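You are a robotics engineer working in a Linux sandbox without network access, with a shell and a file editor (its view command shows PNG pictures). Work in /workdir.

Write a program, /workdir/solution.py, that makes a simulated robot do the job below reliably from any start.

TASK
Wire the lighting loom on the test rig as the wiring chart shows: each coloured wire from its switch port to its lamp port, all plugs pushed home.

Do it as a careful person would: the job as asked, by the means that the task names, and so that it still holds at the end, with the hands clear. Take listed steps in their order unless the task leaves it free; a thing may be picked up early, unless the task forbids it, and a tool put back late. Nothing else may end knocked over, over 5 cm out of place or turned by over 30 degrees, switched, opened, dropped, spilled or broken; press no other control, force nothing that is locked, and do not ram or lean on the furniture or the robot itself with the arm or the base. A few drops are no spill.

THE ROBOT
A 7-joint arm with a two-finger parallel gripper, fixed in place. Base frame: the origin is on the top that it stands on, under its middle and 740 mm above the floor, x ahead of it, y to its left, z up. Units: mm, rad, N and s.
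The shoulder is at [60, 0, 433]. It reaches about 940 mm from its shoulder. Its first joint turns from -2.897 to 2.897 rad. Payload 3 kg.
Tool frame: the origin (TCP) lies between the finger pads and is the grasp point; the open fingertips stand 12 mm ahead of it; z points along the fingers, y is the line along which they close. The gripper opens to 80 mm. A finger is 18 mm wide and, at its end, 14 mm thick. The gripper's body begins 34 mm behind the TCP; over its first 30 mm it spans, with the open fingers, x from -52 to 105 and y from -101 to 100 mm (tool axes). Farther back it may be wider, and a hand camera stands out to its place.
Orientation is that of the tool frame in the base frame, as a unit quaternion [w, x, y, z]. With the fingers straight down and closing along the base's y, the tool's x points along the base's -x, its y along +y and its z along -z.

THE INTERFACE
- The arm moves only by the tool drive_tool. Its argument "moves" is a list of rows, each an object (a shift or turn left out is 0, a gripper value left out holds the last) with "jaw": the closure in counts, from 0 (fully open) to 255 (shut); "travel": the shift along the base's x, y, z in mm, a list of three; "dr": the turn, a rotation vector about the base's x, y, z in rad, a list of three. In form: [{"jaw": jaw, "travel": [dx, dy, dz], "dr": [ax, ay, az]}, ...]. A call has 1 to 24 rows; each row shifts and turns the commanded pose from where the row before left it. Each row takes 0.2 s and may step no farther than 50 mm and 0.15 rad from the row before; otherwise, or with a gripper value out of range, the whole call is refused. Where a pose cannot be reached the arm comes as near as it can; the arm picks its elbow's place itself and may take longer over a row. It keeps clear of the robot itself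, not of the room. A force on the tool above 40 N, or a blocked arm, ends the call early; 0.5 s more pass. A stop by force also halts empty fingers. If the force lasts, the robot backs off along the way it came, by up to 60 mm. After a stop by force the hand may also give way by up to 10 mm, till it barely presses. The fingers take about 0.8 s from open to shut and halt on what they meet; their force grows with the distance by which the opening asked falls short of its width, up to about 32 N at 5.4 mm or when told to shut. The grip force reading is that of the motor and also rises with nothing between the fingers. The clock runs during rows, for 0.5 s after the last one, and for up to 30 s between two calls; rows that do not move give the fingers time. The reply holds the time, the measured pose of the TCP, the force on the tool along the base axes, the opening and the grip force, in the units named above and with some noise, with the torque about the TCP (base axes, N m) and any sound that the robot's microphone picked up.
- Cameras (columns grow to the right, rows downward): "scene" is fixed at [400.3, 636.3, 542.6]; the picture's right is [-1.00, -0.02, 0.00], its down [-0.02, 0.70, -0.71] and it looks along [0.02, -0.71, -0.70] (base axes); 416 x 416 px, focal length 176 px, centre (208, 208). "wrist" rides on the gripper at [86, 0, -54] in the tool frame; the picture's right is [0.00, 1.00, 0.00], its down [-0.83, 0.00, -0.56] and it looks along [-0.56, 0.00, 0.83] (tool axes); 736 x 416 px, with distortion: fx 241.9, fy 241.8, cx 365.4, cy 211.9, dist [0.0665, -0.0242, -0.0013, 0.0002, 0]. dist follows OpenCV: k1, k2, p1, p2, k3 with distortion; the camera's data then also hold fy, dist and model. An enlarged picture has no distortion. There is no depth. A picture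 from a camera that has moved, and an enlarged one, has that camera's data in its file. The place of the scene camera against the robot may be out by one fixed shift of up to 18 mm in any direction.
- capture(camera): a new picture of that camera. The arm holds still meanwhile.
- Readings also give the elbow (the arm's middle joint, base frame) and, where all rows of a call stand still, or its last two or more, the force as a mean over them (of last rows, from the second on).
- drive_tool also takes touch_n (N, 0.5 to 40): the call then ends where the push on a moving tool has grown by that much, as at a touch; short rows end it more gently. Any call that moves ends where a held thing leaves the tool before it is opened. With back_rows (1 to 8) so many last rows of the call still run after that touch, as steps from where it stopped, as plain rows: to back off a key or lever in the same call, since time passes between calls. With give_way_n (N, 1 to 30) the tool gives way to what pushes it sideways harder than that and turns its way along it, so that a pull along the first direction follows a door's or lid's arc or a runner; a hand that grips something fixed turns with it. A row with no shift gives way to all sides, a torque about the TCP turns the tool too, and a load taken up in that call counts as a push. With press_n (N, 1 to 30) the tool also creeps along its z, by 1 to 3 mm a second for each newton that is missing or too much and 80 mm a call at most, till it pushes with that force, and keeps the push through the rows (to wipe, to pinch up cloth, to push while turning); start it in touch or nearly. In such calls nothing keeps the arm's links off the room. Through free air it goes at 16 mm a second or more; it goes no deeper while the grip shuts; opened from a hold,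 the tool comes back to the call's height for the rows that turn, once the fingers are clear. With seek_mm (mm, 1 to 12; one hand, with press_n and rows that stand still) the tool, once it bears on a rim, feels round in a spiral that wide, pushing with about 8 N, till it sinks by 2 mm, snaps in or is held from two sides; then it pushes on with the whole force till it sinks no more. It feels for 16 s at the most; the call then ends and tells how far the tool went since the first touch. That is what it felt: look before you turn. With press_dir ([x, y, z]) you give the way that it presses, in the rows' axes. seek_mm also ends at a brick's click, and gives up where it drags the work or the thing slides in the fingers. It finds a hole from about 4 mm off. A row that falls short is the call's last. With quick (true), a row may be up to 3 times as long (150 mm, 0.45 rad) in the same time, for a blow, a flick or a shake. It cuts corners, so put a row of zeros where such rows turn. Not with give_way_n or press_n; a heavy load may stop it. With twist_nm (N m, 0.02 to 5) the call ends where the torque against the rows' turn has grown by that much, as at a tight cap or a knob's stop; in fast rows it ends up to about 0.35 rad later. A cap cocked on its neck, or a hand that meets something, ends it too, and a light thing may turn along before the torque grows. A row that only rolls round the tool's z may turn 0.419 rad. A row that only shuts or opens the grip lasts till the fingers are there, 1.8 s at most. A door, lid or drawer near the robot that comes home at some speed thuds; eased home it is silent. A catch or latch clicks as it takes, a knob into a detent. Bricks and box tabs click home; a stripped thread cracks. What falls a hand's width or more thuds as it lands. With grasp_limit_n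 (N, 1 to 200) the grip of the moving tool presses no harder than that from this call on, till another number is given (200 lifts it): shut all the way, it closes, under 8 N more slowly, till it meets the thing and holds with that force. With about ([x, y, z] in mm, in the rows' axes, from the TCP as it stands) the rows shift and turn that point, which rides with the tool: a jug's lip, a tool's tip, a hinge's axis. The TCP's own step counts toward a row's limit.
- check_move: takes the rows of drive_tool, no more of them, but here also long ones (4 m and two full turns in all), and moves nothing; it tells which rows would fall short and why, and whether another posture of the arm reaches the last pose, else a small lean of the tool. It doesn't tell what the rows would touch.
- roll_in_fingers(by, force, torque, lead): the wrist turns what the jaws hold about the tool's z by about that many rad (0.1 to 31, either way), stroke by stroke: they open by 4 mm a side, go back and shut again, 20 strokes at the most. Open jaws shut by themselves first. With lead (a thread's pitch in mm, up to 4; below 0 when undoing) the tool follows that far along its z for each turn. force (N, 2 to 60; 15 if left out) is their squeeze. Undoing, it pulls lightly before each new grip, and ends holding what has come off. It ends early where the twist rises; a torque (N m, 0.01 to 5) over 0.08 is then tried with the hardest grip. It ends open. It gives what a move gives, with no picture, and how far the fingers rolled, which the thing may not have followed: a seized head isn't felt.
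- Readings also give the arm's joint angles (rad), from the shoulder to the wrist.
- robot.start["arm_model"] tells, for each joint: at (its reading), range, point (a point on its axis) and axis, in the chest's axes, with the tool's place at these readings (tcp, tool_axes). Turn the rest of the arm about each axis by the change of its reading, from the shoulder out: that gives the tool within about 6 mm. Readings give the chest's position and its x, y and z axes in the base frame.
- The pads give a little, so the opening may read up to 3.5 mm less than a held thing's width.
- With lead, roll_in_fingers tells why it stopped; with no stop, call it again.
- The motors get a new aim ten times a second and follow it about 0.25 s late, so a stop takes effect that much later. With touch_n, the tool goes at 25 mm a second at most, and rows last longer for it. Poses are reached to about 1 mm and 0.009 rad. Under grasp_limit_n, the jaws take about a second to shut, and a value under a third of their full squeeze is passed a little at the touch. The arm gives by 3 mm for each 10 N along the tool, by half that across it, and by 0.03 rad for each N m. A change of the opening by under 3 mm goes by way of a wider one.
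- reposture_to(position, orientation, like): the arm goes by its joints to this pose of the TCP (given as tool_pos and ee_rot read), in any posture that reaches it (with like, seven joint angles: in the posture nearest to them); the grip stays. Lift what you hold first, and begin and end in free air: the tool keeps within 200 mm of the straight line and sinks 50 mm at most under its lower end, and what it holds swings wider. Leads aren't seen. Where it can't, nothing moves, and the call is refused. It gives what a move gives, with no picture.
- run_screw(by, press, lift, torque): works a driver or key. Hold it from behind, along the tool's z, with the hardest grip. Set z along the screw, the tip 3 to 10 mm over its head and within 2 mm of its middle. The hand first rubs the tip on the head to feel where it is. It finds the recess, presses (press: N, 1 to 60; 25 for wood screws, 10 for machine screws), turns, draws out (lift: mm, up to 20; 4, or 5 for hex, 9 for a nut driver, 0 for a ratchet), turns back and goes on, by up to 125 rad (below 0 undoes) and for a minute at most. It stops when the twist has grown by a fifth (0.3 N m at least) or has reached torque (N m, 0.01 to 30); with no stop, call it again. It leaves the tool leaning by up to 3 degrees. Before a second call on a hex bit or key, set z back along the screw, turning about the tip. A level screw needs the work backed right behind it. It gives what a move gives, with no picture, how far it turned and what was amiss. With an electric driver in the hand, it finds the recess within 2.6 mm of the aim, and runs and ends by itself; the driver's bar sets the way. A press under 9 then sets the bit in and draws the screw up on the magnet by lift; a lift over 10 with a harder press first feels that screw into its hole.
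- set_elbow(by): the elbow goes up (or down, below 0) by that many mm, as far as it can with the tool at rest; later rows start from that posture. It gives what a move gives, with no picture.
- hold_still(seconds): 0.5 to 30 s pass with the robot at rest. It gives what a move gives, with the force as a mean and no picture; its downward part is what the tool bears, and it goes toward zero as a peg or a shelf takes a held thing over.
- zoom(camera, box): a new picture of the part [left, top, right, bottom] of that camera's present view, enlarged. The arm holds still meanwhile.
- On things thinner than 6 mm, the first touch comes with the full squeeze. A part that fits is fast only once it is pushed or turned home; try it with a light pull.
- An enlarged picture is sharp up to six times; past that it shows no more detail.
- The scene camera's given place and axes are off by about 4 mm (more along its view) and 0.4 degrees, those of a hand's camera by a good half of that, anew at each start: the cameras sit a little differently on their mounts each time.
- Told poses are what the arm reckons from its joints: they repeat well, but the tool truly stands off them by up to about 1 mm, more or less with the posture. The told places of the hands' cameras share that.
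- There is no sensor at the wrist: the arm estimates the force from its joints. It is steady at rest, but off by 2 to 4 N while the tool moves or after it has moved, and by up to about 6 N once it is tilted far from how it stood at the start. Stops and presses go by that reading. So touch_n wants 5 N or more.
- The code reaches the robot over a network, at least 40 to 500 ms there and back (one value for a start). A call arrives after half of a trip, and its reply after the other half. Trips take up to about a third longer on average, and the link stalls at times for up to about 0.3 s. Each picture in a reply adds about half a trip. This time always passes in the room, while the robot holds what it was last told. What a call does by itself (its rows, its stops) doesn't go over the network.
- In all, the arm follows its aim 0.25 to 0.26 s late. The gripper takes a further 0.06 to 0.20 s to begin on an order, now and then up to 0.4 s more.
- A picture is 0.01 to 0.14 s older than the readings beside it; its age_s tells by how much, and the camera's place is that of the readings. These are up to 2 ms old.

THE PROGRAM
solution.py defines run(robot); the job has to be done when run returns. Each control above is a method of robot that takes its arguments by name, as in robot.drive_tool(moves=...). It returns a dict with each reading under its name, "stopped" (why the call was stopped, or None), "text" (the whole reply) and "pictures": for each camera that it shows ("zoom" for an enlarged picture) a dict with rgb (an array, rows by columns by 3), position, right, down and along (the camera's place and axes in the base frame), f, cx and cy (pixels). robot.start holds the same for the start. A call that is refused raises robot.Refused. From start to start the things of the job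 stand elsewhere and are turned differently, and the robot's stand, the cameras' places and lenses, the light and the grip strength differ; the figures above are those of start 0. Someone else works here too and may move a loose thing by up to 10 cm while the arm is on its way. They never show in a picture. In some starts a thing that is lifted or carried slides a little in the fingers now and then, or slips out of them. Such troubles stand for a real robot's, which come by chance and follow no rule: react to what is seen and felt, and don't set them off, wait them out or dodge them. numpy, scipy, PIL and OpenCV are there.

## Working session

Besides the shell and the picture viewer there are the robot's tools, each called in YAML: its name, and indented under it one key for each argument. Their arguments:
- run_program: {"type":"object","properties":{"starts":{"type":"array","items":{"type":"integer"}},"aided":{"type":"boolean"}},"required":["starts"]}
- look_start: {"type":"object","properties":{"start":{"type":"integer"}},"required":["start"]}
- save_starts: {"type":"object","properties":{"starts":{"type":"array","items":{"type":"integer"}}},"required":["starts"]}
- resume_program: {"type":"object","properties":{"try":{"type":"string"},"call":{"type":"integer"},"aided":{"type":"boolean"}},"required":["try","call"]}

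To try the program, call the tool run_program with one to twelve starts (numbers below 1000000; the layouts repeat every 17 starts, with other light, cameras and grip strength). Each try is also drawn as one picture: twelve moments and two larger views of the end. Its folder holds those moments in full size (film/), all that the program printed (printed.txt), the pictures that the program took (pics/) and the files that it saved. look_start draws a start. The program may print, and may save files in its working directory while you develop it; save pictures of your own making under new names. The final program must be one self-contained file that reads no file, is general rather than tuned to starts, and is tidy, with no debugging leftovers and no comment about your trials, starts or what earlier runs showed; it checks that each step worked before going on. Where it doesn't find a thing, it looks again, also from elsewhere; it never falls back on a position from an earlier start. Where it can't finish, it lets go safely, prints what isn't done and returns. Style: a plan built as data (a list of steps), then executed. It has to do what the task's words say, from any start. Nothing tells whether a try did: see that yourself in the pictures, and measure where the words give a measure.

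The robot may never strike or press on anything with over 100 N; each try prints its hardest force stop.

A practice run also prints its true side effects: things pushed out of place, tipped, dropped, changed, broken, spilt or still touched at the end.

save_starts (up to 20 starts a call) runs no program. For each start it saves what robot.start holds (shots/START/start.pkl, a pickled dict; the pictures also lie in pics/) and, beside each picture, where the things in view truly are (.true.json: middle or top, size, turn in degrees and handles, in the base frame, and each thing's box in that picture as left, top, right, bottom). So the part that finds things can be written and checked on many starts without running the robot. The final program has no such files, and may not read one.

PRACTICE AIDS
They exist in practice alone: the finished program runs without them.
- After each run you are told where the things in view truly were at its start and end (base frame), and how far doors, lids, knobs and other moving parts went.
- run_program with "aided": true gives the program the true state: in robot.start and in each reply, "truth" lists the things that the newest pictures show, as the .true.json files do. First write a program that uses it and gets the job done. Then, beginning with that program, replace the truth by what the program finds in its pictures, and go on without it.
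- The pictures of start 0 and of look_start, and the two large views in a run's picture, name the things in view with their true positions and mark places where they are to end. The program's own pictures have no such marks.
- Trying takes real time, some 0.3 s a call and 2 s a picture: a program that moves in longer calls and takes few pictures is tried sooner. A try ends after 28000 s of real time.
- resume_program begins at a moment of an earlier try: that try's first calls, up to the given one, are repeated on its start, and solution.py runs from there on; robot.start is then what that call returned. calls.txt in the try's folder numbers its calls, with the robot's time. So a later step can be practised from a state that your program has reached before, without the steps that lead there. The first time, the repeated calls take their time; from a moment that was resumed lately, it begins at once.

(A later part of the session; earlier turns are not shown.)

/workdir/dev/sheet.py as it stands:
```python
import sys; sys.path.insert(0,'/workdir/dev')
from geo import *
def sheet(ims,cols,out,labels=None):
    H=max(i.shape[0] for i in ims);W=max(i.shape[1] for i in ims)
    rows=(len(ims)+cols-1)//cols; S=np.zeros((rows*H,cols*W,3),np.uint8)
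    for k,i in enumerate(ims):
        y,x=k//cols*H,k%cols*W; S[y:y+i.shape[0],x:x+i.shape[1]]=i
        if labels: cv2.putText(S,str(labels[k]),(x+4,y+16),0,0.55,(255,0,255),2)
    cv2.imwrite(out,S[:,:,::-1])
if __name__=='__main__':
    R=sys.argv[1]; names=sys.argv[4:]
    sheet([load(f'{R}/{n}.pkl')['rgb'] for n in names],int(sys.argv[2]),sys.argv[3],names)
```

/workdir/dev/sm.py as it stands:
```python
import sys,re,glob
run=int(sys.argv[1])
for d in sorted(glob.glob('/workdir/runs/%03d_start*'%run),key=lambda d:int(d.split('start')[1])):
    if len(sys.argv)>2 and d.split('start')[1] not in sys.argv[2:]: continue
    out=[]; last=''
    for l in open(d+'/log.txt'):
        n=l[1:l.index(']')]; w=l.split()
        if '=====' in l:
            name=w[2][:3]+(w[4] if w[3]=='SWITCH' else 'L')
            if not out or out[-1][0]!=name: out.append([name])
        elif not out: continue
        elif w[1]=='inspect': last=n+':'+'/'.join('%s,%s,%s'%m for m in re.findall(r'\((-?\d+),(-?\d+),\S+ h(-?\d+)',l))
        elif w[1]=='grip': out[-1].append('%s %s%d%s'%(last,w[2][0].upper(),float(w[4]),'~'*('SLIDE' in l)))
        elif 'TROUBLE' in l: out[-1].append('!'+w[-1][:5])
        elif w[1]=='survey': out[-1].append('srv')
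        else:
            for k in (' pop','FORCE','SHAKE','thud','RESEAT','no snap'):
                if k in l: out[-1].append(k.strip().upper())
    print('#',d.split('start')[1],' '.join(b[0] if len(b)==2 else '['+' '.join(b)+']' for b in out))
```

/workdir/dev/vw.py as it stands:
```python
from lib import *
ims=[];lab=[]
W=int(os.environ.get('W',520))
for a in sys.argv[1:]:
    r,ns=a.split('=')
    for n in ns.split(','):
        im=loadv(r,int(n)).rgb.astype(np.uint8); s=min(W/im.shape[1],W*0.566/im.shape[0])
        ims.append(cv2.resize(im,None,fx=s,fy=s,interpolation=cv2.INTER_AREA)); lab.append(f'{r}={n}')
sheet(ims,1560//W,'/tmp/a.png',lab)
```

run_program:
  starts: [52,53,54,55,62,66,58,59]

```text
start 52: the program ran to its end; ended at 1439 s after 952 calls; force stops 0; side effects: none; picture: runs/020_start52/film.png
truly, at the start (base frame, mm): blue wire middle [519.0, 564.0, 4.0]; blue bullet plug middle [651.0, 536.0, 6.0], turned -109.0 degrees; blue bullet plug middle [636.0, 498.0, 6.0], turned -112.0 degrees; black wire middle [480.0, 532.0, 3.0]; black bullet plug middle [586.0, 454.0, 6.0], turned -132.0 degrees; black bullet plug middle [561.0, 423.0, 6.0], turned -135.0 degrees; white wire middle [539.0, 496.0, 2.0]; white bullet plug middle [641.0, 410.0, 6.0], turned -136.0 degrees; white bullet plug middle [611.0, 380.0, 6.0], turned -138.0 degrees; yellow wire middle [367.0, 383.0, 3.0]; yellow bullet plug middle [489.0, 329.0, 6.0], turned -119.0 degrees; yellow bullet plug middle [468.0, 294.0, 6.0], turned -126.0 degrees; green wire middle [327.0, 333.0, 3.0]; green bullet plug middle [429.0, 250.0, 6.0], turned -131.0 degrees; green bullet plug middle [404.0, 221.0, 6.0], turned -139.0 degrees; red wire middle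 [262.0, 215.0, 2.0]
truly, at the end (base frame, mm): blue wire middle [602.0, 469.0, 19.0]; blue bullet plug middle [757.0, 453.0, 40.0], turned -135.0 degrees; blue bullet plug middle [616.0, 310.0, 40.0], turned -135.0 degrees; black wire middle [570.0, 445.0, 16.0]; black bullet plug middle [701.0, 395.0, 40.0], turned -135.0 degrees; black bullet plug middle [645.0, 338.0, 40.0], turned -135.0 degrees; white wire middle [563.0, 419.0, 18.0]; white bullet plug middle [729.0, 423.0, 40.0], turned -135.0 degrees; white bullet plug middle [560.0, 253.0, 40.0], turned -135.0 degrees; yellow wire middle [424.0, 282.0, 16.0]; yellow bullet plug middle [588.0, 282.0, 40.0], turned -135.0 degrees; yellow bullet plug middle [422.0, 116.0, 40.0], turned -135.0 degrees; green wire middle [359.0, 209.0, 19.0]; green bullet plug middle [531.0, 225.0, 40.0], turned -135.0 degrees; green bullet plug middle [344.0, 38.0, 40.0], turned -135.0 degrees; red wire middle [367.0, 229.0, 12.0]
All seven wires are plugged in as the chart shows.

start 53: the program ran to its end; ended at 1443 s after 1010 calls; force stops 0; side effects: none; picture: runs/020_start53/film.png
truly, at the start (base frame, mm): blue wire middle [591.0, 563.0, 2.0]; blue bullet plug middle [719.0, 521.0, 6.0], turned -118.0 degrees; blue bullet plug middle [699.0, 483.0, 6.0], turned -118.0 degrees; black wire middle [515.0, 460.0, 2.0]; black bullet plug middle [647.0, 430.0, 6.0], turned -112.0 degrees; black bullet plug middle [630.0, 392.0, 6.0], turned -111.0 degrees; white wire middle [460.0, 396.0, 4.0]; white bullet plug middle [590.0, 359.0, 6.0], turned -113.0 degrees; white bullet plug middle [571.0, 320.0, 6.0], turned -113.0 degrees; yellow wire middle [410.0, 425.0, 4.0]; yellow bullet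 plug middle [509.0, 323.0, 6.0], turned -139.0 degrees; yellow bullet plug middle [463.0, 311.0, 6.0], turned -142.0 degrees; green wire middle [395.0, 349.0, 3.0]; green bullet plug middle [460.0, 238.0, 6.0], turned -163.0 degrees; green bullet plug middle [426.0, 213.0, 6.0], turned -160.0 degrees; red wire middle [290.0, 280.0, 2.0]
truly, at the end (base frame, mm): blue wire middle [601.0, 469.0, 21.0]; blue bullet plug middle [758.0, 451.0, 40.0], turned -135.0 degrees; blue bullet plug middle [616.0, 310.0, 40.0], turned -135.0 degrees; black wire middle [589.0, 464.0, 15.0]; black bullet plug middle [701.0, 395.0, 40.0], turned -135.0 degrees; black bullet plug middle [644.0, 338.0, 40.0], turned -135.0 degrees; white wire middle [550.0, 355.0, 29.0]; white bullet plug middle [729.0, 423.0, 40.0], turned -134.0 degrees; white bullet plug middle [558.0, 256.0, 40.0], turned -136.0 degrees; yellow wire middle [468.0, 358.0, 6.0]; yellow bullet plug middle [477.0, 229.0, 8.0], turned -153.0 degrees; yellow bullet plug middle [460.0, 236.0, 9.0], turned -165.0 degrees; green wire middle [398.0, 214.0, 18.0]; green bullet plug middle [530.0, 226.0, 40.0], turned -135.0 degrees; green bullet plug middle [344.0, 38.0, 40.0], turned -135.0 degrees; red wire middle [381.0, 236.0, 12.0]
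Not done: yellow to SWITCH 3, yellow to TAIL LAMP: TAIL.

start 54: the program ran to its end; ended at 1170 s after 761 calls; force stops 1, the hardest at 40 N; side effects: none; picture: runs/020_start54/film.png
truly, at the start (base frame, mm): blue wire middle [757.0, -128.0, 2.0]; blue bullet plug middle [832.0, -240.0, 6.0], turned -155.0 degrees; blue bullet plug middle [794.0, -258.0, 6.0], turned -155.0 degrees; black wire middle [671.0, -154.0, 3.0]; black bullet plug middle [724.0, -276.0, 6.0], turned -165.0 degrees; black bullet plug middle [685.0, -289.0, 6.0], turned -172.0 degrees; white wire middle [629.0, -133.0, 3.0]; white bullet plug middle [639.0, -266.0, 6.0], turned -176.0 degrees; white bullet plug middle [598.0, -264.0, 6.0], turned 178.0 degrees; yellow wire middle [487.0, -132.0, 2.0]; yellow bullet plug middle [508.0, -249.0, 6.0], turned -155.0 degrees; yellow bullet plug middle [470.0, -267.0, 6.0], turned -155.0 degrees; green wire middle [441.0, -109.0, 5.0]; green bullet plug middle [422.0, -219.0, 7.0], turned 8.0 degrees; green bullet plug middle [383.0, -241.0, 6.0], turned -29.0 degrees; red wire middle [472.0, -25.0, 2.0]
truly, at the end (base frame, mm): blue wire middle [706.0, -194.0, 19.0]; blue bullet plug middle [805.0, -316.0, 40.0], turned 180.0 degrees; blue bullet plug middle [605.0, -316.0, 40.0], turned 180.0 degrees; black wire middle [689.0, -205.0, 12.0]; black bullet plug middle [725.0, -316.0, 40.0], turned -179.0 degrees; black bullet plug middle [645.0, -316.0, 40.0], turned 180.0 degrees; white wire middle [637.0, -206.0, 17.0]; white bullet plug middle [765.0, -316.0, 40.0], turned -179.0 degrees; white bullet plug middle [525.0, -316.0, 40.0], turned 180.0 degrees; yellow wire middle [458.0, -207.0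, 16.0]; yellow bullet plug middle [565.0, -316.0, 40.0], turned -180.0 degrees; yellow bullet plug middle [330.0, -316.0, 40.0], turned -180.0 degrees; green wire middle [371.0, -262.0, 25.0]; green bullet plug middle [485.0, -316.0, 40.0], turned 0.0 degrees; green bullet plug middle [220.0, -316.0, 40.0], turned -1.0 degrees; red wire middle [468.0, -184.0, 10.0]
Not done: red to TAIL LAMP: STOP.

start 55: the program ran to its end; ended at 999 s after 694 calls; force stops 0; side effects: none; picture: runs/020_start55/film.png
truly, at the start (base frame, mm): blue wire middle [416.0, 486.0, 0.0]; blue bullet plug middle [541.0, 429.0, 6.0], turned -130.0 degrees; blue bullet plug middle [508.0, 396.0, 6.0], turned -110.0 degrees; black wire middle [645.0, 475.0, 2.0]; black bullet plug middle [685.0, 346.0, 6.0], turned -172.0 degrees; black bullet plug middle [644.0, 340.0, 6.0], turned -172.0 degrees; white wire middle [505.0, 384.0, 2.0]; white bullet plug middle [609.0, 297.0, 6.0], turned -141.0 degrees; white bullet plug middle [576.0, 271.0, 6.0], turned -139.0 degrees; yellow wire middle [398.0, 258.0, 2.0]; yellow bullet plug middle [523.0, 208.0, 6.0], turned -121.0 degrees; yellow bullet plug middle [502.0, 172.0, 6.0], turned -121.0 degrees; green wire middle [314.0, 302.0, 3.0]; green bullet plug middle [411.0, 209.0, 6.0], turned -143.0 degrees; green bullet plug middle [377.0, 183.0, 6.0], turned -142.0 degrees; red wire middle [319.0, 212.0, 2.0]
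truly, at the end (base frame, mm): blue wire middle [597.0, 392.0, 19.0]; blue bullet plug middle [758.0, 381.0, 40.0], turned -135.0 degrees; blue bullet plug middle [616.0, 239.0, 40.0], turned -135.0 degrees; black wire middle [603.0, 397.0, 17.0]; black bullet plug middle [701.0, 324.0, 40.0], turned -135.0 degrees; black bullet plug middle [644.0, 268.0, 40.0], turned -135.0 degrees; white wire middle [561.0, 349.0, 20.0]; white bullet plug middle [729.0, 352.0, 40.0], turned -135.0 degrees; white bullet plug middle [560.0, 183.0, 40.0], turned -135.0 degrees; yellow wire middle [426.0, 211.0, 16.0]; yellow bullet plug middle [588.0, 211.0, 40.0], turned -135.0 degrees; yellow bullet plug middle [422.0, 45.0, 40.0], turned -135.0 degrees; green wire middle [360.0, 139.0, 17.0]; green bullet plug middle [531.0, 154.0, 40.0], turned -135.0 degrees; green bullet plug middle [344.0, -33.0, 40.0], turned -135.0 degrees; red wire middle [357.0, 156.0, 14.0]
All seven wires are plugged in as the chart shows.

start 62: the program ran to its end; ended at 825 s after 566 calls; force stops 0; side effects: none; picture: runs/020_start62/film.png
truly, at the start (base frame, mm): blue wire middle [557.0, -531.0, 2.0]; blue bullet plug middle [471.0, -634.0, 6.0], turned 131.0 degrees; blue bullet plug middle [444.0, -603.0, 6.0], turned 131.0 degrees; black wire middle [482.0, -509.0, 2.0]; black bullet plug middle [379.0, -597.0, 6.0], turned 122.0 degrees; black bullet plug middle [357.0, -561.0, 6.0], turned 122.0 degrees; white wire middle [379.0, -380.0, 3.0]; white bullet plug middle [347.0, -511.0, 6.0], turned 161.0 degrees; white bullet plug middle [309.0, -495.0, 6.0], turned 156.0 degrees; yellow wire middle [320.0, -373.0, 2.0]; yellow bullet plug middle [251.0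, -489.0, 6.0], turned 150.0 degrees; yellow bullet plug middle [220.0, -463.0, 6.0], turned 140.0 degrees; green wire middle [246.0, -244.0, 3.0]; green bullet plug middle [224.0, -380.0, 6.0], turned 163.0 degrees; red wire middle [217.0, -203.0, 3.0]; orange wire middle [173.0, -182.0, 4.0]
truly, at the end (base frame, mm): blue wire middle [434.0, -567.0, 19.0]; blue bullet plug middle [417.0, -722.0, 40.0], turned 135.0 degrees; blue bullet plug middle [275.0, -581.0, 40.0], turned 135.0 degrees; black wire middle [420.0, -543.0, 16.0]; black bullet plug middle [360.0, -666.0, 40.0], turned 135.0 degrees; black bullet plug middle [303.0, -609.0, 40.0], turned 135.0 degrees; white wire middle [385.0, -526.0, 21.0]; white bullet plug middle [388.0, -694.0, 40.0], turned 134.0 degrees; white bullet plug middle [218.0, -524.0, 40.0], turned 135.0 degrees; yellow wire middle [245.0, -386.0, 18.0]; yellow bullet plug middle [247.0, -552.0, 40.0], turned 135.0 degrees; yellow bullet plug middle [80.0, -386.0, 40.0], turned 135.0 degrees; green wire middle [151.0, -344.0, 26.0]; green bullet plug middle [3.0, -309.0, 40.0], turned 135.0 degrees; green bullet plug middle [190.0, -496.0, 40.0], turned 135.0 degrees; red wire middle [172.0, -318.0, 17.0]
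All seven wires are plugged in as the chart shows.

start 66: the program ran to its end; ended at 1585 s after 992 calls; force stops 1, the hardest at 58 N; side effects: none; picture: runs/020_start66/film.png
truly, at the start (base frame, mm): blue wire middle [504.0, 372.0, 4.0]; blue bullet plug middle [637.0, 366.0, 6.0], turned -107.0 degrees; blue bullet plug middle [631.0, 324.0, 6.0], turned -98.0 degrees; black wire middle [666.0, 392.0, 2.0]; black bullet plug middle [727.0, 272.0, 6.0], turned -162.0 degrees; black bullet plug middle [687.0, 259.0, 6.0], turned -162.0 degrees; white wire middle [511.0, 310.0, 3.0]; white bullet plug middle [578.0, 193.0, 6.0], turned -159.0 degrees; white bullet plug middle [538.0, 178.0, 6.0], turned -159.0 degrees; yellow wire middle [436.0, 151.0, 2.0]; yellow bullet plug middle [566.0, 116.0, 6.0], turned -114.0 degrees; yellow bullet plug middle [549.0, 78.0, 6.0], turned -114.0 degrees; green wire middle [309.0, 132.0, 2.0]; green bullet plug middle [440.0, 99.0, 6.0], turned -113.0 degrees; green bullet plug middle [423.0, 61.0, 6.0], turned -113.0 degrees; red wire middle [300.0, 16.0, 2.0]
truly, at the end (base frame, mm): blue wire middle [642.0, 260.0, 24.0]; blue bullet plug middle [793.0, 275.0, 40.0], turned -135.0 degrees; blue bullet plug middle [652.0, 133.0, 40.0], turned -135.0 degrees; black wire middle [647.0, 273.0, 37.0]; black bullet plug middle [736.0, 218.0, 40.0], turned -135.0 degrees; black bullet plug middle [680.0, 162.0, 40.0], turned -135.0 degrees; white wire middle [612.0, 237.0, 18.0]; white bullet plug middle [765.0, 246.0, 40.0], turned -135.0 degrees; white bullet plug middle [595.0, 77.0, 40.0], turned -135.0 degrees; yellow wire middle [450.0, 33.0, 27.0]; yellow bullet plug middle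 [623.0, 105.0, 40.0], turned -135.0 degrees; yellow bullet plug middle [456.0, -60.0, 40.0], turned -135.0 degrees; green wire middle [406.0, 32.0, 15.0]; green bullet plug middle [567.0, 48.0, 40.0], turned -135.0 degrees; green bullet plug middle [379.0, -139.0, 40.0], turned -136.0 degrees; red wire middle [397.0, 53.0, 14.0]
Not done: orange to INDICATOR: RIGHT.

start 58: the program ran to its end; ended at 704 s after 518 calls; force stops 0; side effects: none; picture: runs/020_start58/film.png
truly, at the start (base frame, mm): blue wire middle [546.0, 438.0, 2.0]; blue bullet plug middle [653.0, 356.0, 6.0], turned -136.0 degrees; blue bullet plug middle [623.0, 327.0, 6.0], turned -136.0 degrees; black wire middle [468.0, 362.0, 2.0]; black bullet plug middle [564.0, 273.0, 6.0], turned -153.0 degrees; black bullet plug middle [530.0, 239.0, 6.0], turned -141.0 degrees; white wire middle [605.0, 304.0, 3.0]; white bullet plug middle [645.0, 179.0, 6.0], turned -168.0 degrees; white bullet plug middle [603.0, 171.0, 6.0], turned -168.0 degrees; yellow wire middle [512.0, 252.0, 2.0]; yellow bullet plug middle [572.0, 130.0, 6.0], turned -163.0 degrees; yellow bullet plug middle [531.0, 121.0, 6.0], turned -160.0 degrees; green wire middle [411.0, 193.0, 3.0]; green bullet plug middle [497.0, 86.0, 6.0], turned -147.0 degrees; green bullet plug middle [482.0, 87.0, 6.0], turned -145.0 degrees; red wire middle [391.0, 135.0, 3.0]
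truly, at the end (base frame, mm): blue wire middle [637.0, 292.0, 19.0]; blue bullet plug middle [793.0, 275.0, 40.0], turned -135.0 degrees; blue bullet plug middle [652.0, 133.0, 40.0], turned -136.0 degrees; black wire middle [610.0, 275.0, 16.0]; black bullet plug middle [736.0, 218.0, 40.0], turned -135.0 degrees; black bullet plug middle [680.0, 162.0, 40.0], turned -135.0 degrees; white wire middle [600.0, 248.0, 19.0]; white bullet plug middle [765.0, 246.0, 40.0], turned -135.0 degrees; white bullet plug middle [595.0, 77.0, 40.0], turned -135.0 degrees; yellow wire middle [459.0, 105.0, 18.0]; yellow bullet plug middle [623.0, 105.0, 40.0], turned -135.0 degrees; yellow bullet plug middle [457.0, -61.0, 40.0], turned -135.0 degrees; green wire middle [394.0, 34.0, 18.0]; green bullet plug middle [567.0, 48.0, 40.0], turned -135.0 degrees; green bullet plug middle [379.0, -139.0, 40.0], turned -135.0 degrees; red wire middle [396.0, 42.0, 14.0]
All seven wires are plugged in as the chart shows.

start 59: the program ran to its end; ended at 745 s after 574 calls; force stops 0; side effects: none; picture: runs/020_start59/film.png
truly, at the start (base frame, mm): blue wire middle [694.0, 461.0, 2.0]; blue bullet plug middle [757.0, 342.0, 6.0], turned -161.0 degrees; blue bullet plug middle [717.0, 328.0, 6.0], turned -161.0 degrees; black wire middle [541.0, 377.0, 3.0]; black bullet plug middle [658.0, 310.0, 6.0], turned -130.0 degrees; black bullet plug middle [632.0, 277.0, 6.0], turned -131.0 degrees; white wire middle [608.0, 330.0, 3.0]; white bullet plug middle [695.0, 229.0, 6.0], turned -145.0 degrees; white bullet plug middle [660.0, 205.0, 6.0], turned -145.0 degrees; yellow wire middle [433.0, 180.0, 3.0]; yellow bullet plug middle [571.0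, 164.0, 6.0], turned -102.0 degrees; yellow bullet plug middle [550.0, 128.0, 6.0], turned -107.0 degrees; green wire middle [346.0, 148.0, 4.0]; green bullet plug middle [459.0, 120.0, 6.0], turned -123.0 degrees; green bullet plug middle [478.0, 86.0, 6.0], turned -113.0 degrees; red wire middle [358.0, 102.0, 2.0]
truly, at the end (base frame, mm): blue wire middle [673.0, 327.0, 20.0]; blue bullet plug middle [828.0, 310.0, 40.0], turned -136.0 degrees; blue bullet plug middle [687.0, 168.0, 40.0], turned -135.0 degrees; black wire middle [636.0, 296.0, 17.0]; black bullet plug middle [772.0, 253.0, 40.0], turned -135.0 degrees; black bullet plug middle [715.0, 197.0, 40.0], turned -135.0 degrees; white wire middle [635.0, 274.0, 20.0]; white bullet plug middle [800.0, 282.0, 40.0], turned -135.0 degrees; white bullet plug middle [630.0, 112.0, 40.0], turned -135.0 degrees; yellow wire middle [538.0, 111.0, 15.0]; yellow bullet plug middle [659.0, 140.0, 40.0], turned -135.0 degrees; yellow bullet plug middle [647.0, 127.0, 6.0], turned -52.0 degrees; green wire middle [462.0, 43.0, 27.0]; green bullet plug middle [414.0, -104.0, 40.0], turned -135.0 degrees; green bullet plug middle [602.0, 84.0, 40.0], turned -135.0 degrees; red wire middle [431.0, 90.0, 15.0]
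Not done: yellow to TAIL LAMP: TAIL.
```

```bash
cd /workdir; python3 dev/sm.py 20; N=0 dev/lg.sh 20
```

```text
# 52 redL red6 [ora7 27:-177,-205,7/-178,-195,-3 W8 31:-181,-186,14/-243,-178,-6 L0] [oraL 36:-180,-185,14 S5 40:-127,-172,4 L0] [gre5 45:-49,-122,-0/-56,-94,23 L26 !somet 49:-59,-77,40/-51,-91,24 L27 !somet 53:-47,-58,36/-58,-49,46 L28 !somet 57:-50,-49,52/-61,-45,53 U33 !moved 61:-46,-29,67/-57,-29,54 L30 !sent] [greL 64:-49,-28,63/-61,-29,52 W14 !sent 67:-49,-28,63/-61,-28,52 L29 !sent 70:-49,-28,63/-61,-29,52 U32 !somet 74:-44,-25,57/-61,-28,50 S32 !somet 78:-44,-25,58/-57,-25,48 L30 !somet] yel3 [yelL 87:-59,1,62 L30 !somet 91:-57,1,65 W47 !somet 95:-56,3,64 W29 !somet 99:-53,6,63 L29 !somet 103:-53,6,63 W15 !somet] whiL whi4 bla1 blaL bluL blu2 [gre5 146:-44,-23,55/-49,-21,49 L19 !plug 150:-43,-25,54/-48,-23,46 L18 !plug 154:-36,-30,44/-45,-24,40 W40 !somet 158:-34,-34,36/-38,-20,54 W27 !somet 162:-34,-33,36/-39,-20,54 W29 !somet] [greL 166:-39,-21,58/-41,-26,42 L16 !plug 170:-39,-23,53 W34 !somet 174:-36,-28,49/-40,-27,38 W22 178:-37,-27,21/-68,-68,25 S6 182:-38,-25,20/-62,-112,13 L10] [yelL 187:-29,2,37 W30 191:-93,1,31 S6 !somet 195:-93,2,34 U6 199:-57,-15,10 U4 203:-59,-22,4 L0] [gre5 217:-134,-30,73 S4 221:-108,-49,26 U4 225:-106,-49,24 S4 229:-105,-49,22 L0]
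# 53 bla1 blaL whi4 whiL gre5 greL redL red6 [yel3 61:-79,-38,-8/-69,-30,-10 W15 68:-79,-19,-6/-79,-30,-5 S16~ !plug 73:-77,2,19/-129,-18,-157 U11 80:-59,-57,-23/-48,-46,9 W22 !somet 84:-60,-57,-23/-48,-43,8 W22 !somet 88:-58,-64,-32/-44,-53,-13 W17 !somet 92:-57,-63,-27/-44,-50,-7 L27 !somet] [yelL 96:-46,-56,-23/-34,-44,-6 W22 !somet 100:-45,-58,-23/-32,-45,-4 L25 !sent srv srv !found srv srv !found srv srv !found] oraL ora7 blu2 [bluL 155:-77,307,37 W9 162:-115,289,41 L1] [yel3 srv srv !found srv srv !found srv srv !found srv srv !found srv srv !found] [yelL srv srv !found srv srv !found srv srv !found srv srv !found srv srv !found] [yel3 srv srv !found srv srv !found srv srv !found srv srv !found srv srv !found]
# 54 bla1 blaL whi4 [whiL 33:-48,113,-8 L1 !somet 37:-35,133,3 L2 !somet 41:-29,129,2 W12 45:-67,111,-9 L0] bluL [blu2 55:-59,273,33 W8 59:-80,215,21 U11~ 64:-102,250,1 L0] yel3 yelL [gre5 79:-76,-147,-29/-98,-102,11 U6 83:-82,-70,15/-78,-141,-30 L0] greL red6 [redL 98:-97,-137,21 W8 105:-133,-165,-44 S10 !somet 109:-114,-168,-50 S8 !somet 113:-96,-164,-42 U12~ FORCE !way 116:-86,-170,-47 L13 !somet 120:-80,-168,-53 L27 !somet] oraL [ora7 129:-65,-237,8 L3 SHAKE] [redL 141:-80,-169,-57 U32 !somet 145:-62,-165,-52 L30 !moved 149:-49,-156,-45 W24 !somet 153:-60,-166,-50 U34 !somet 157:-49,-162,-54 W16 !somet 167:-49,-162,-54 W18 !somet 171:-48,-162,-54 W21 !somet 175:-49,-162,-54 W22 !somet 179:-49,-161,-53 W21 !somet 183:-49,-162,-53 W21 !somet]
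# 55 blaL bla1 yelL yel3 whi4 whiL blu2 [bluL 52:-192,186,47 S5 56:-165,236,18 W8 60:-162,224,17 S6 64:-140,271,22 L1] redL [red6 74:-53,-174,-22 W8 78:-76,-149,-13 L1] [gre5 83:-124,-97,0/-129,-116,4 W8 87:-129,-99,-4/-211,-132,7 L6] [greL 92:-181,-155,-18 W7 96:-205,-161,-43 L0] [ora7 101:-101,-290,16/-89,-331,16 L4 !sent 104:-100,-290,16/-89,-331,16 U6 108:-89,-331,17/-71,-270,5 L3 SHAKE] [oraL 114:-75,-350,-36 L0 !sent 117:-75,-350,-36 L0 !sent 120:-75,-349,-36 U9 127:-106,-315,-23 L0 !sent 130:-106,-315,-23 L0 !sent 133:-106,-315,-23 U6 137:-62,-249,4 S5 141:-57,-248,2 U4 145:-58,-246,3 L2 SHAKE]
# 58 redL red6 [ora7 28:-153,-306,13/-163,-265,13 U6 32:-135,-247,5/-153,-306,14 L1 SHAKE] oraL gre5 [greL 48:-51,-73,17 L10 !somet 52:-32,-72,34 W8 !somet 56:-27,-75,31 W29 60:-65,-68,33 L1] yel3 yelL whiL whi4 [bla1 88:-156,-25,-29/-158,116,-9 L2 SHAKE] blaL bluL [blu2 107:-149,183,-22 W7 111:-162,206,-39 L1]
# 59 redL red6 [gre5 27:-91,-123,24/-127,-114,11 S14 31:-91,-179,-4/-91,-124,25 L0] greL [yel3 44:-16,10,47/-42,32,49 W11 48:-13,18,59/-71,32,25 L0] [yelL !reach !reach !reach !reach !reach] whiL whi4 bla1 [blaL 86:-85,201,27 U10~ 91:-85,168,4 L1] bluL blu2 oraL ora7 [yelL !reach !reach !reach !reach !reach !reach !reach !reach !reach !reach]
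# 62 bla1 blaL bluL blu2 redL red6 ora7 [oraL 52:-94,-345,-46 U9 56:-64,-285,-10 L0] gre5 [greL 69:-76,-72,-7 S6 !somet 73:-65,-53,2 W9 77:-88,-61,11 S5 81:-87,-72,2 U9 85:-86,-76,0 S6 !plug 89:-128,-78,6 L8] yel3 [yelL 99:-33,-48,17 W7 103:-60,-65,8 L2] whi4 whiL
# 66 blaL bla1 red6 redL yelL yel3 whi4 [whiL 55:-40,44,-47 L4 SHAKE] [bluL 61:-160,253,84/-182,258,98 U10~ 66:-191,309,35/-221,291,105 L0 SHAKE] blu2 [gre5 77:-126,-91,22/-111,-130,22 U11~ 82:-61,-55,7/-111,-130,32 L0] [greL 87:-110,-131,34 L5 FORCE !way 94:-66,-282,-39 L1] [ora7 99:-116,-309,19/-129,-269,19 L1 SHAKE] [oraL 105:-128,-343,-55 L0 !sent 108:-128,-343,-55 L0 !sent 111:-129,-343,-55 U6 115:-67,-287,-25 S6 119:-57,-270,-18 W7 126:-102,-244,-51 U13~ !plug 131:-132,-168,-5 W8 !somet 135:-129,-192,-22 S5 139:-121,-171,-12 S9 143:-131,-163,-4 L3 !moved 153:-115,-181,-16 W9 157:-132,-183,-22 W8 161:-129,-186,-11 S8 165:-128,-159,0 U4 !plug 169:-127,-159,-0 L1 !way 176:-34,-314,-23 W7 180:-60,-272,-9 U9 184:-113,-218,-4 S5 188:-124,-159,1 S4 !plug 192:-122,-161,-1 U5 196:-121,-159,-0 L1 SHAKE !sent 202:-66,-272,-8 U7 206:-78,-249,-8 W7 210:-102,-224,3 W7 214:-132,-159,6 U4 !plug]
##### 020_start52 red red ora ora gre gre gre gre gre gre gre gre gre gre yel yel yel yel yel yel whi whi bla bla blu blu gre gre gre gre gre gre gre gre yel yel gre | TROUBLE:23 LAID:10 STRAI:1 SHORT:3
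checks 38 overlap min 0.8 dx -2.0 3.1
##### 020_start53 bla bla whi whi gre gre red red yel yel yel yel yel yel yel yel yel yel ora ora blu blu yel yel yel yel yel yel yel yel yel yel yel yel yel yel yel | TROUBLE:25 LAID:4 STRAI:1 SHORT:1
checks 36 overlap min 0.8 dx -2.5 3.7
[170] check SWITCH 5 0.89 [-2.5 0. 0.5] [0.29, 0.29]
[286] check SWITCH 5 0.89 [-2.3 0.2 0.4] [0.29, 0.28]
##### 020_start54 bla bla whi whi whi whi blu blu yel yel gre gre red red red red red red ora ora red red red red red red red red red red | TROUBLE:17 LAID:5 SHAKE:1 STRAI:1 FORCE:1
checks 39 overlap min 0.8 dx -0.9 3.0
##### 020_start55 bla bla yel yel whi whi blu blu red red gre gre ora ora ora ora ora ora ora | TROUBLE:5 LAID:11 SHAKE:2 STRAI:1 SHORT:5
checks 14 overlap min 0.8 dx -0.8 3.4
##### 020_start58 red red ora ora gre gre gre gre yel yel whi whi bla bla blu blu | TROUBLE:2 LAID:3 SHAKE:2
checks 14 overlap min 0.83 dx -0.6 2.6
##### 020_start59 red red gre gre yel yel yel yel yel yel whi whi bla bla blu blu ora ora yel yel yel yel yel yel yel yel yel yel | TROUBLE:15 LAID:3
checks 39 overlap min -1.0 dx -1.0 5.0
[119] check SWITCH 4 -1.0 [5. -0.3 0.5] [0.16, 0.08]
[140] check SWITCH 4 -1.0 [4.6 -0.4 0.9] [0.15, 0.09]
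[161] check SWITCH 4 -1.0 [4.9 -0.3 0.5] [0.16, 0.09]
##### 020_start62 bla bla blu blu red red ora ora gre gre gre gre yel yel whi whi | TROUBLE:2 LAID:6 STRAI:1
checks 14 overlap min 0.81 dx -0.8 3.3
##### 020_start66 bla bla red red yel yel whi whi blu blu gre gre gre ora ora ora ora ora ora ora ora ora ora ora | TROUBLE:11 LAID:24 SHAKE:4 STRAI:1 SHORT:3 FORCE:1
checks 39 overlap min 0.81 dx -1.4 3.0
```

```bash
cd /workdir/dev; cat tv.py; cat lib.py; cat order.py; python3 vw.py 20:52=45,49,57 20:53=61,73,96 20:54=98,109,141 20:59=44,48,52
```

```text
from lib import *
# python3 tv.py x,y,reach run=views ...
x,y,reach=map(float,sys.argv[1].split(','))
W=int(os.environ.get('W',390))
ims=[];lab=[]
for a in sys.argv[2:]:
    r,ns=a.split('=')
    for n in ns.split(','):
        ims.append(topview(loadv(r,int(n)),[x,y],reach,W/2/reach,3)[:W,:W]); lab.append(f'{r}={n}')
sheet(ims,1560//W,'/tmp/a.png',lab)
import glob,pickle,sys,json,os,time
def log(*a): print(*a)
def keep(*a): pass
for _f in sorted(glob.glob('/workdir/src/[a-y]_*.py')):
    exec(compile(open(_f).read(),_f,'exec'))
sys.path.insert(0,'/workdir/dev')
from sheet import sheet
np.set_printoptions(precision=2,suppress=True,linewidth=200)
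PAL=dict(red=(255,0,0),orange=(255,140,0),yellow=(255,255,0),green=(0,200,0),blue=(0,60,255),black=(0,0,0),white=(255,255,255),heap=(160,60,160),plug=(90,0,90))
def paint(v):
    m=colour_maps(v); im=np.full(v.rgb.shape,128.)
    for c in m: im+=m[c][...,None]*(np.array(PAL[c])-128.)
    return im.clip(0,255).astype(np.uint8)
def rundir(r): return r if '/' in r else glob.glob('/workdir/runs/%03d_start%s'%(int(r.split(':')[0]),r.split(':')[1]))[0]
def loadv(run,n):
    run=rundir(run); d=pickle.load(open(f'{run}/v{n:03d}.pk','rb')); v=View.__new__(View)
    for k,x in d.items(): setattr(v,k,Frame(*x) if k in('camera','tool','base') else x)
    v.rgb=cv2.imdecode(d['rgb'],1).astype(np.float32); v.maps=None; return v
def topview(v,mid,reach=85,s=4,z=5):
    sp=np.arange(-reach,reach,1/s); return sample(v.rgb,v.project(lattice(mid[0]+sp,mid[1]+sp,[z])[:,:,0])).astype(np.uint8).copy()
def drawbeads(B,mid,reach=85,s=4):
    im=np.full((2*reach*s,2*reach*s,3),128,np.uint8); done=[]
    for k in np.argsort(B.points[:,2]):
        p=B.points[k]; cv2.circle(im,(int((p[1]-mid[1]+reach)*s),int((p[0]-mid[0]+reach)*s)),int(B.radii[k]*s),PAL[B.colours[k]],-1)
    for p in B.points:
        if all(np.linalg.norm(p-q)>14 for q in done):
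            done.append(p); cv2.putText(im,'%d'%round(p[2]),(int((p[1]-mid[1]+reach)*s)+6,int((p[0]-mid[0]+reach)*s)),0,.45,(255,0,255),1)
    return im
def show(p): return '%s(%.0f,%.0f,%.1f h%.0f p%.2f)' % (p.colour[:3], p.nose[0], p.nose[1], p.at(-15)[2], np.degrees(p.heading), p.pitch)
from kin import *
A=pickle.load(open('allplugs.pk','rb'))
CH={'black':('SWITCH 1','HEADLAMP: EARTH'),'blue':('SWITCH 2','HEADLAMP: HIGH'),'yellow':('SWITCH 3','TAIL LAMP: TAIL'),'white':('SWITCH 4','HEADLAMP: LOW'),'green':('SWITCH 5','INDICATOR: LEFT'),'red':('SWITCH 6','TAIL LAMP: STOP'),'orange':('SWITCH 7','INDICATOR: RIGHT')}
class R: pass
def fitter(i):
    r=R(); r.start=pickle.load(open(f'/workdir/shots/{i%17}/start.pkl','rb')); f=Fitter(r); f.arm.rig=RIGS[i%17]; f.chart=CH; return f
if __name__=='__main__':
  for i in range(17):
    f=fitter(i)
    for p in A[i]: f.loose[p[0]].append(Plug(*p))
    print(i,' '.join('%s%s'%(s.arguments[0][:3],s.arguments[1][-1] if 'SW' in s.arguments[1] else 'L') for s in wiring_plan(f)[:-1]))
```

View /tmp/a.png

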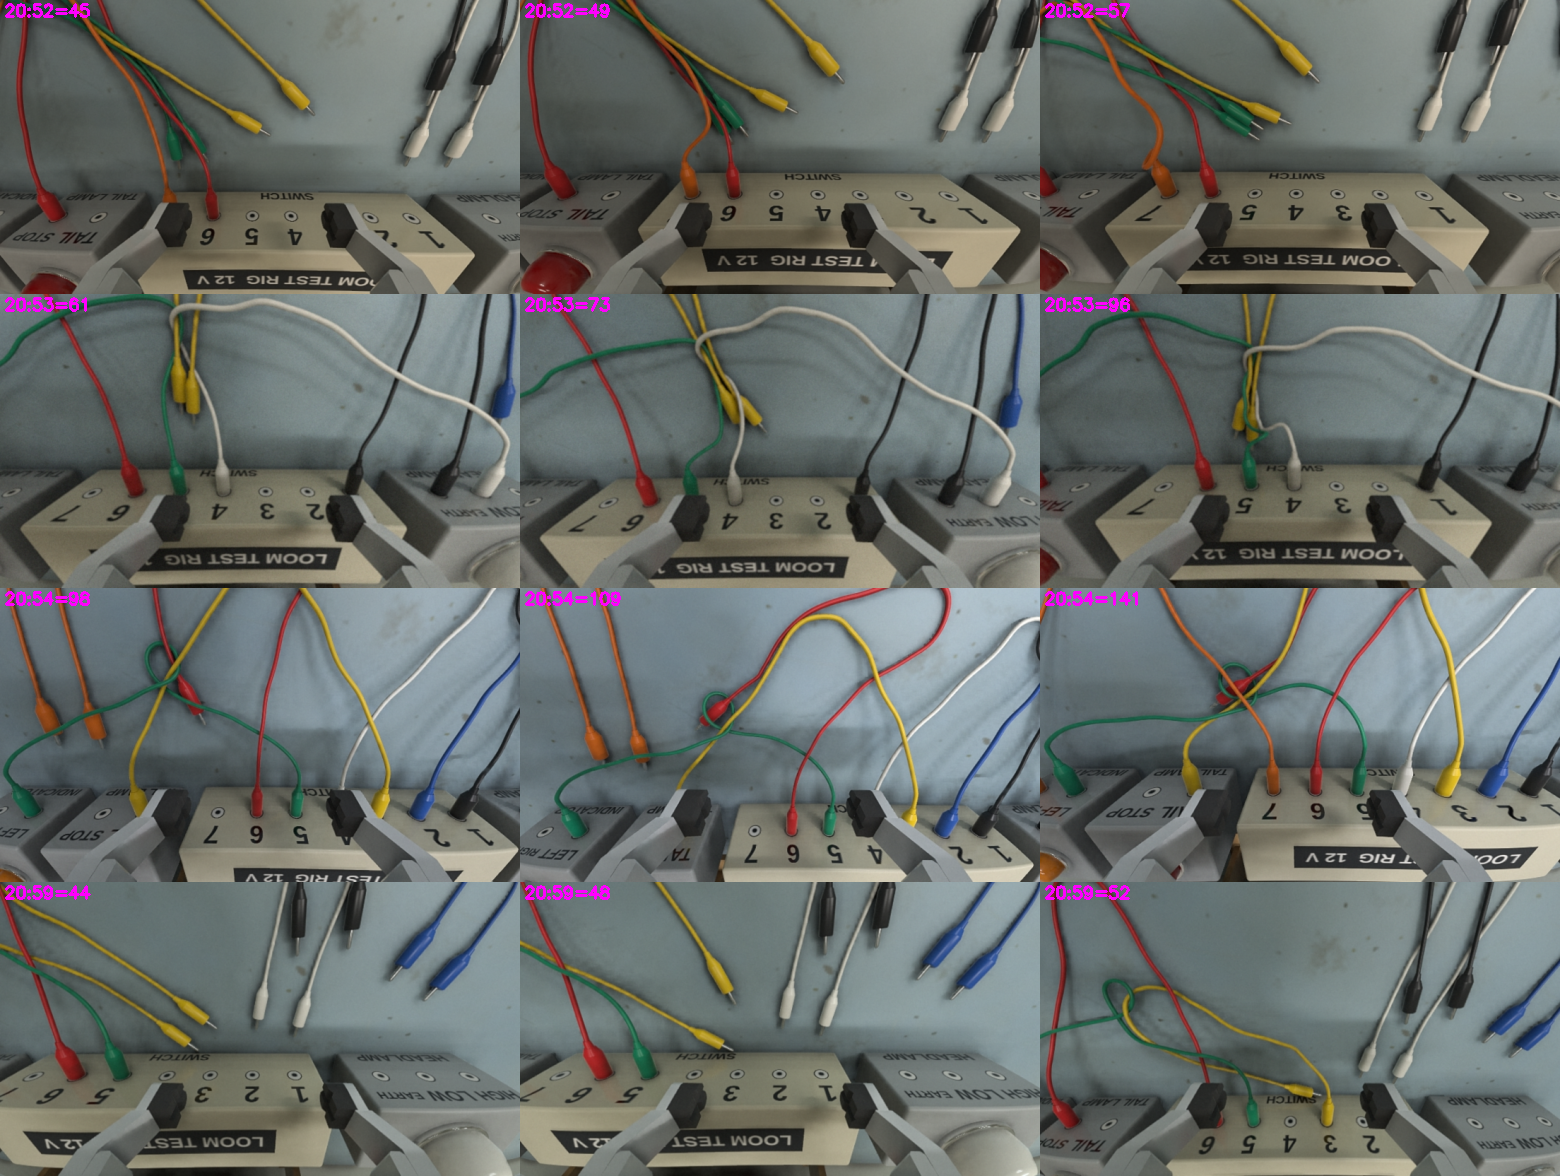

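View /workdir/runs/020_start53/film.png

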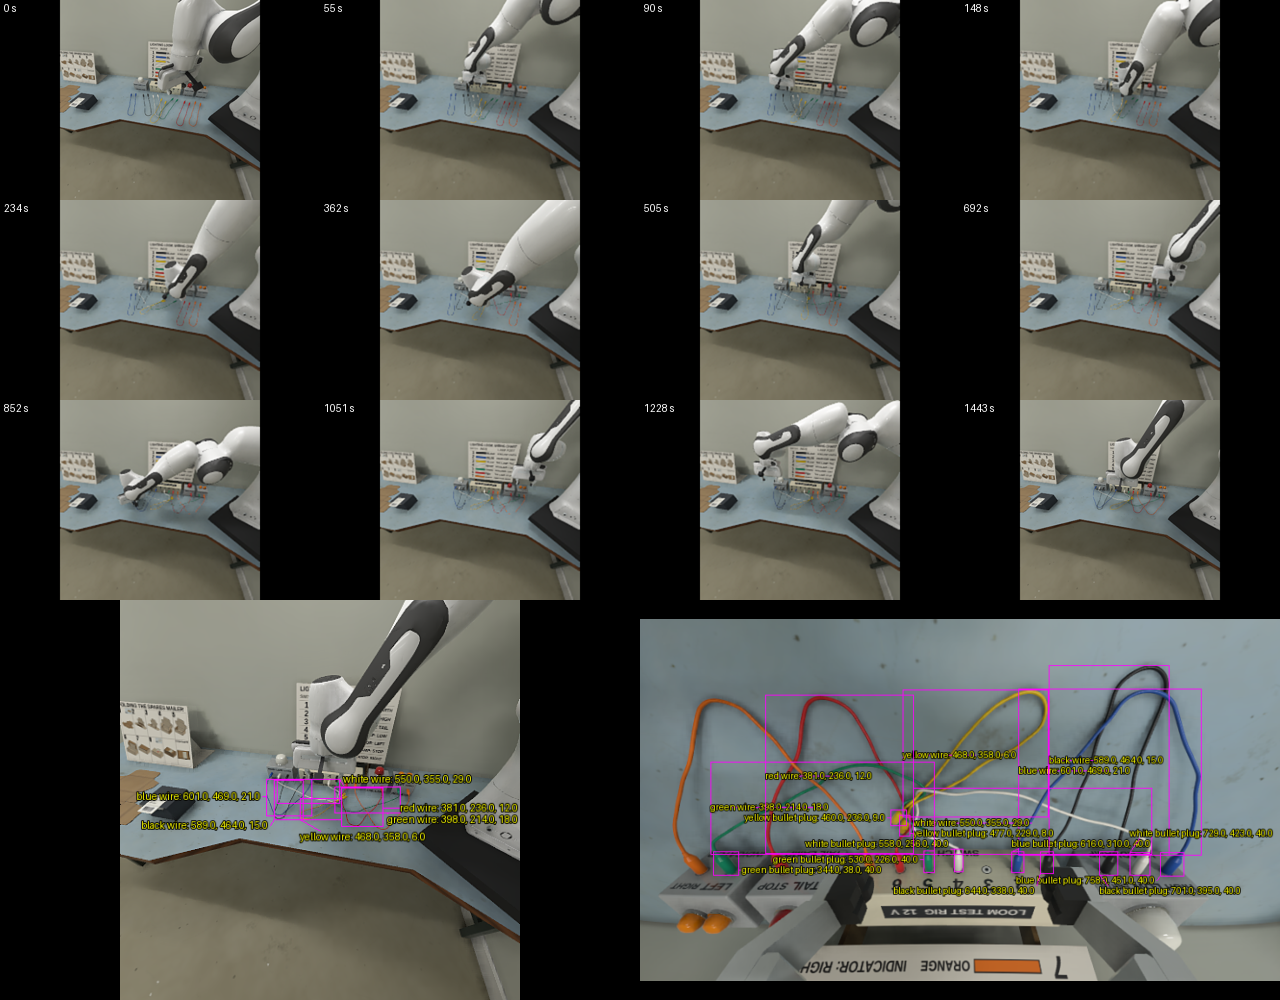

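```bash
cd /workdir; ls runs/020_start53/film | tail -4; cat dev/kin.py | head -40; grep -n -A32 '^\[102\] =====' runs/020_start66/log.txt | cut -c1-170
```

```text
08_852s.png
09_1051s.png
10_1228s.png
11_1443s.png
from lib import *
d0=pickle.load(open('/workdir/shots/0/start.pkl','rb')); M=d0['arm_model']
AT=np.array(M['at']);RG=np.array(M['range']);PT=np.array(M['point'])+[0,0,433];AX=np.array(M['axis']);TCP=np.array(M['tcp'])+[0,0,433];TA=np.array(M['tool_axes']).T
def rod(a,t):
    K=np.array([[0,-a[2],a[1]],[a[2],0,-a[0]],[-a[1],a[0],0]]);return np.eye(3)+np.sin(t)*K+(1-np.cos(t))*K@K
def fk(q):
    R=np.eye(3);t=np.zeros(3);P=[];A=[]
    for i in range(7):
        P.append(R@PT[i]+t);A.append(R@AX[i])
        Ri=rod(AX[i]/np.linalg.norm(AX[i]),q[i]-AT[i]); t=t+R@(PT[i]-Ri@PT[i]); R=R@Ri
    return R@TCP+t,R@TA,np.array(P),np.array(A)
def ik(p,R,q0=None):
    az=np.arctan2(p[1],p[0]-60)
    if q0 is None: q0=np.array([az,0.4,0,2.5,0,0.2,np.clip(wrap(az-np.arctan2(-R[1,0],-R[0,0])+.78)-.78,-3.6,2)])
    def f(q):
        x,Q,_,_=fk(q); return np.r_[x-p,200*Rotation.from_matrix(Q@R.T).as_rotvec(),0.3*(q-q0)]
    def J(q):
        x,Q,P,A=fk(q); return np.vstack([np.cross(A,x-P).T,200*A.T,0.3*np.eye(7)])
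    r=least_squares(f,np.clip(q0,RG[:,0]+.01,RG[:,1]-.01),J,bounds=(RG[:,0],RG[:,1]),max_nfev=150)
    return r.x,np.linalg.norm(r.fun[:6])
RIGS={0:(602,71,-45),1:(567,247,-44.5),2:(564,242,-44.5),3:(512,-315,-90),4:(569,172,-44.5),5:(560,-160,-90),6:(605,140,-45),7:(598,64,-45),8:(647,111,-45),9:(602,143,-45),10:(598,67,-45),11:(218,-523,-135),12:(574,-225,-90),13:(604,79,-45),14:(606,142,-45),15:(604,73,-45),16:(572,179,-45)}
RIGS={k:Frame.level(x,y,np.radians(h)) for k,(x,y,h) in RIGS.items()}
if __name__=='__main__':
    for i in range(17):
        m=pickle.load(open(f'/workdir/shots/{i}/start.pkl','rb')); print(i,m['chest position'],m['arm_model']['point'][0],RIGS[i].to_local([60,0,0]))
    for i in [0,4,5,3,1]:
        F=RIGS[i]
        for name,p,h,lean,roll in [('over',(-200,-45,330),0,.6,0),('RIGHT',(-20,-345,48),0,0,0),('RIGHT',(-20,-345,48),0,.2,0),('RIGHT',(-50,-345,48),0,.2,0),('RIGHT',(-50,-345,48),0,.2,-.3),('RIGHT',(-50,-345,48),0,.35,-.3),('pick',(-80,-340,14),0,0,0),('pick',(-80,-340,14),0,.2,0),('pick',(-80,-340,64),0,.2,0),('pick',(-80,-340,64),0,0,0),('pick',(-130,-340,14),0,0,0)]:
            q,e=ik(F.to_world(p),F.axes@turn([roll,0,0])@tool_axes(h,lean)); print(i,name,p,lean,roll,q,round(e,1),'elbow',F.to_local(fk(q)[2][3]).round())
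145:[102] ===== orange INDICATOR: RIGHT 736.8 [-0.1  0.5  0.   2.5 -0.1  0.1  0.9]
146-[105] inspect ora(-128,-343,5.8 h-55 p-0.01)
147-[105] grip leaning cost 0.0 [-21.    0.    9.8] skew 0.00 lean 0.30 20.0 None refused 0 
148-[105]   SHORT [-140.3 -326.1   26.6] [-139.9 -325.5   34.7] [ 0.2  0.8 -0.   2.9  0.5 -0.5  1.5]
149-[105] TROUBLE plug the orange wire into INDICATOR: RIGHT the hand did not get where it was sent
150-[105] ===== orange INDICATOR: RIGHT 751.5 [ 0.3  0.6 -0.1  3.   0.6 -0.4  1.4]
151-[108] inspect ora(-128,-343,5.7 h-55 p-0.02)
152-[108] grip leaning cost 0.0 [-21.    0.    9.8] skew 0.00 lean 0.30 20.0 None refused 0 
153-[108]   SHORT [-140.6 -325.8   26.6] [-140.3 -325.5   37.6] [ 0.2  0.8 -0.   2.9  0.6 -0.6  1.4]
154-[108] TROUBLE plug the orange wire into INDICATOR: RIGHT the hand did not get where it was sent
155-[108] ===== orange INDICATOR: RIGHT 766.7 [ 0.3  0.6 -0.   3.   0.6 -0.4  1.4]
156-[111] inspect ora(-129,-343,6.2 h-55 p-0.02)
157-[111] grip upright cost 6.8 [-18.   -0.   10.5] skew 0.15 lean -0.50 23.6 None refused 0 
158-[112]   down [-0.6  0.3  0.5] [ 0.1  0.4 -0.7]
159-[112]   soft 11.0 [ 0.9 -0.2 -0.6]
160-[112]   shut 10.3 [-0.5  0.2  0.4] [ 0.8 -0.1 -0.5]
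161-[112]   LAID ora(-70,-280,8.2 h0 p0.00)
162-[115] inspect ora(-67,-287,6.3 h-25 p0.01)
163-[115] grip shallow cost 6.5 [-18.    0.   10.8] skew 0.00 lean 0.00 20.0 [-12. -12.   0.] refused 0 
164-[116]   down [0.5 0.2 0.5] [ 1.3 -0.4 -0.8]
165-[116]   soft 10.3 [ 1.  -0.1 -1. ]
166-[116]   shut 10.1 [0.4 0.3 0.5] [ 1.1 -0.3 -0.8]
167-[116]   LAID ora(-60,-265,7.4 h0 p0.00)
168-[119] inspect ora(-57,-270,5.8 h-18 p-0.00)
169-[119] grip wire cost 7.8 [-72.6   1.8   6.8] skew 0.15 lean 0.00 12 None refused 0 
170-[120]   down [-0.2  0.5  0.2] [ 1.8 -1.2  0.1]
171-[120]   soft 2.9 [ 1.3 -0.6 -1.2]
172-[120]   shut 1.3 [-0.2  0.4  0.3] [ 1.  -0.4 -1.1]
173-[120]   LAID ora(-80,-194,9.9 h0 p0.00)
174-[123] inspect ora(-102,-244,7.9 h-51 p-0.07)
175-[126] inspect ora(-102,-244,7.3 h-51 p-0.02)
176-[126] grip upright cost 13.7 [10.   0.   9.8] skew 0.00 lean 0.30 17.0 [-12.  -8.   0.] refused 0 SLIDE
177-[127]   recheck 0.92 2.69 0.18
```

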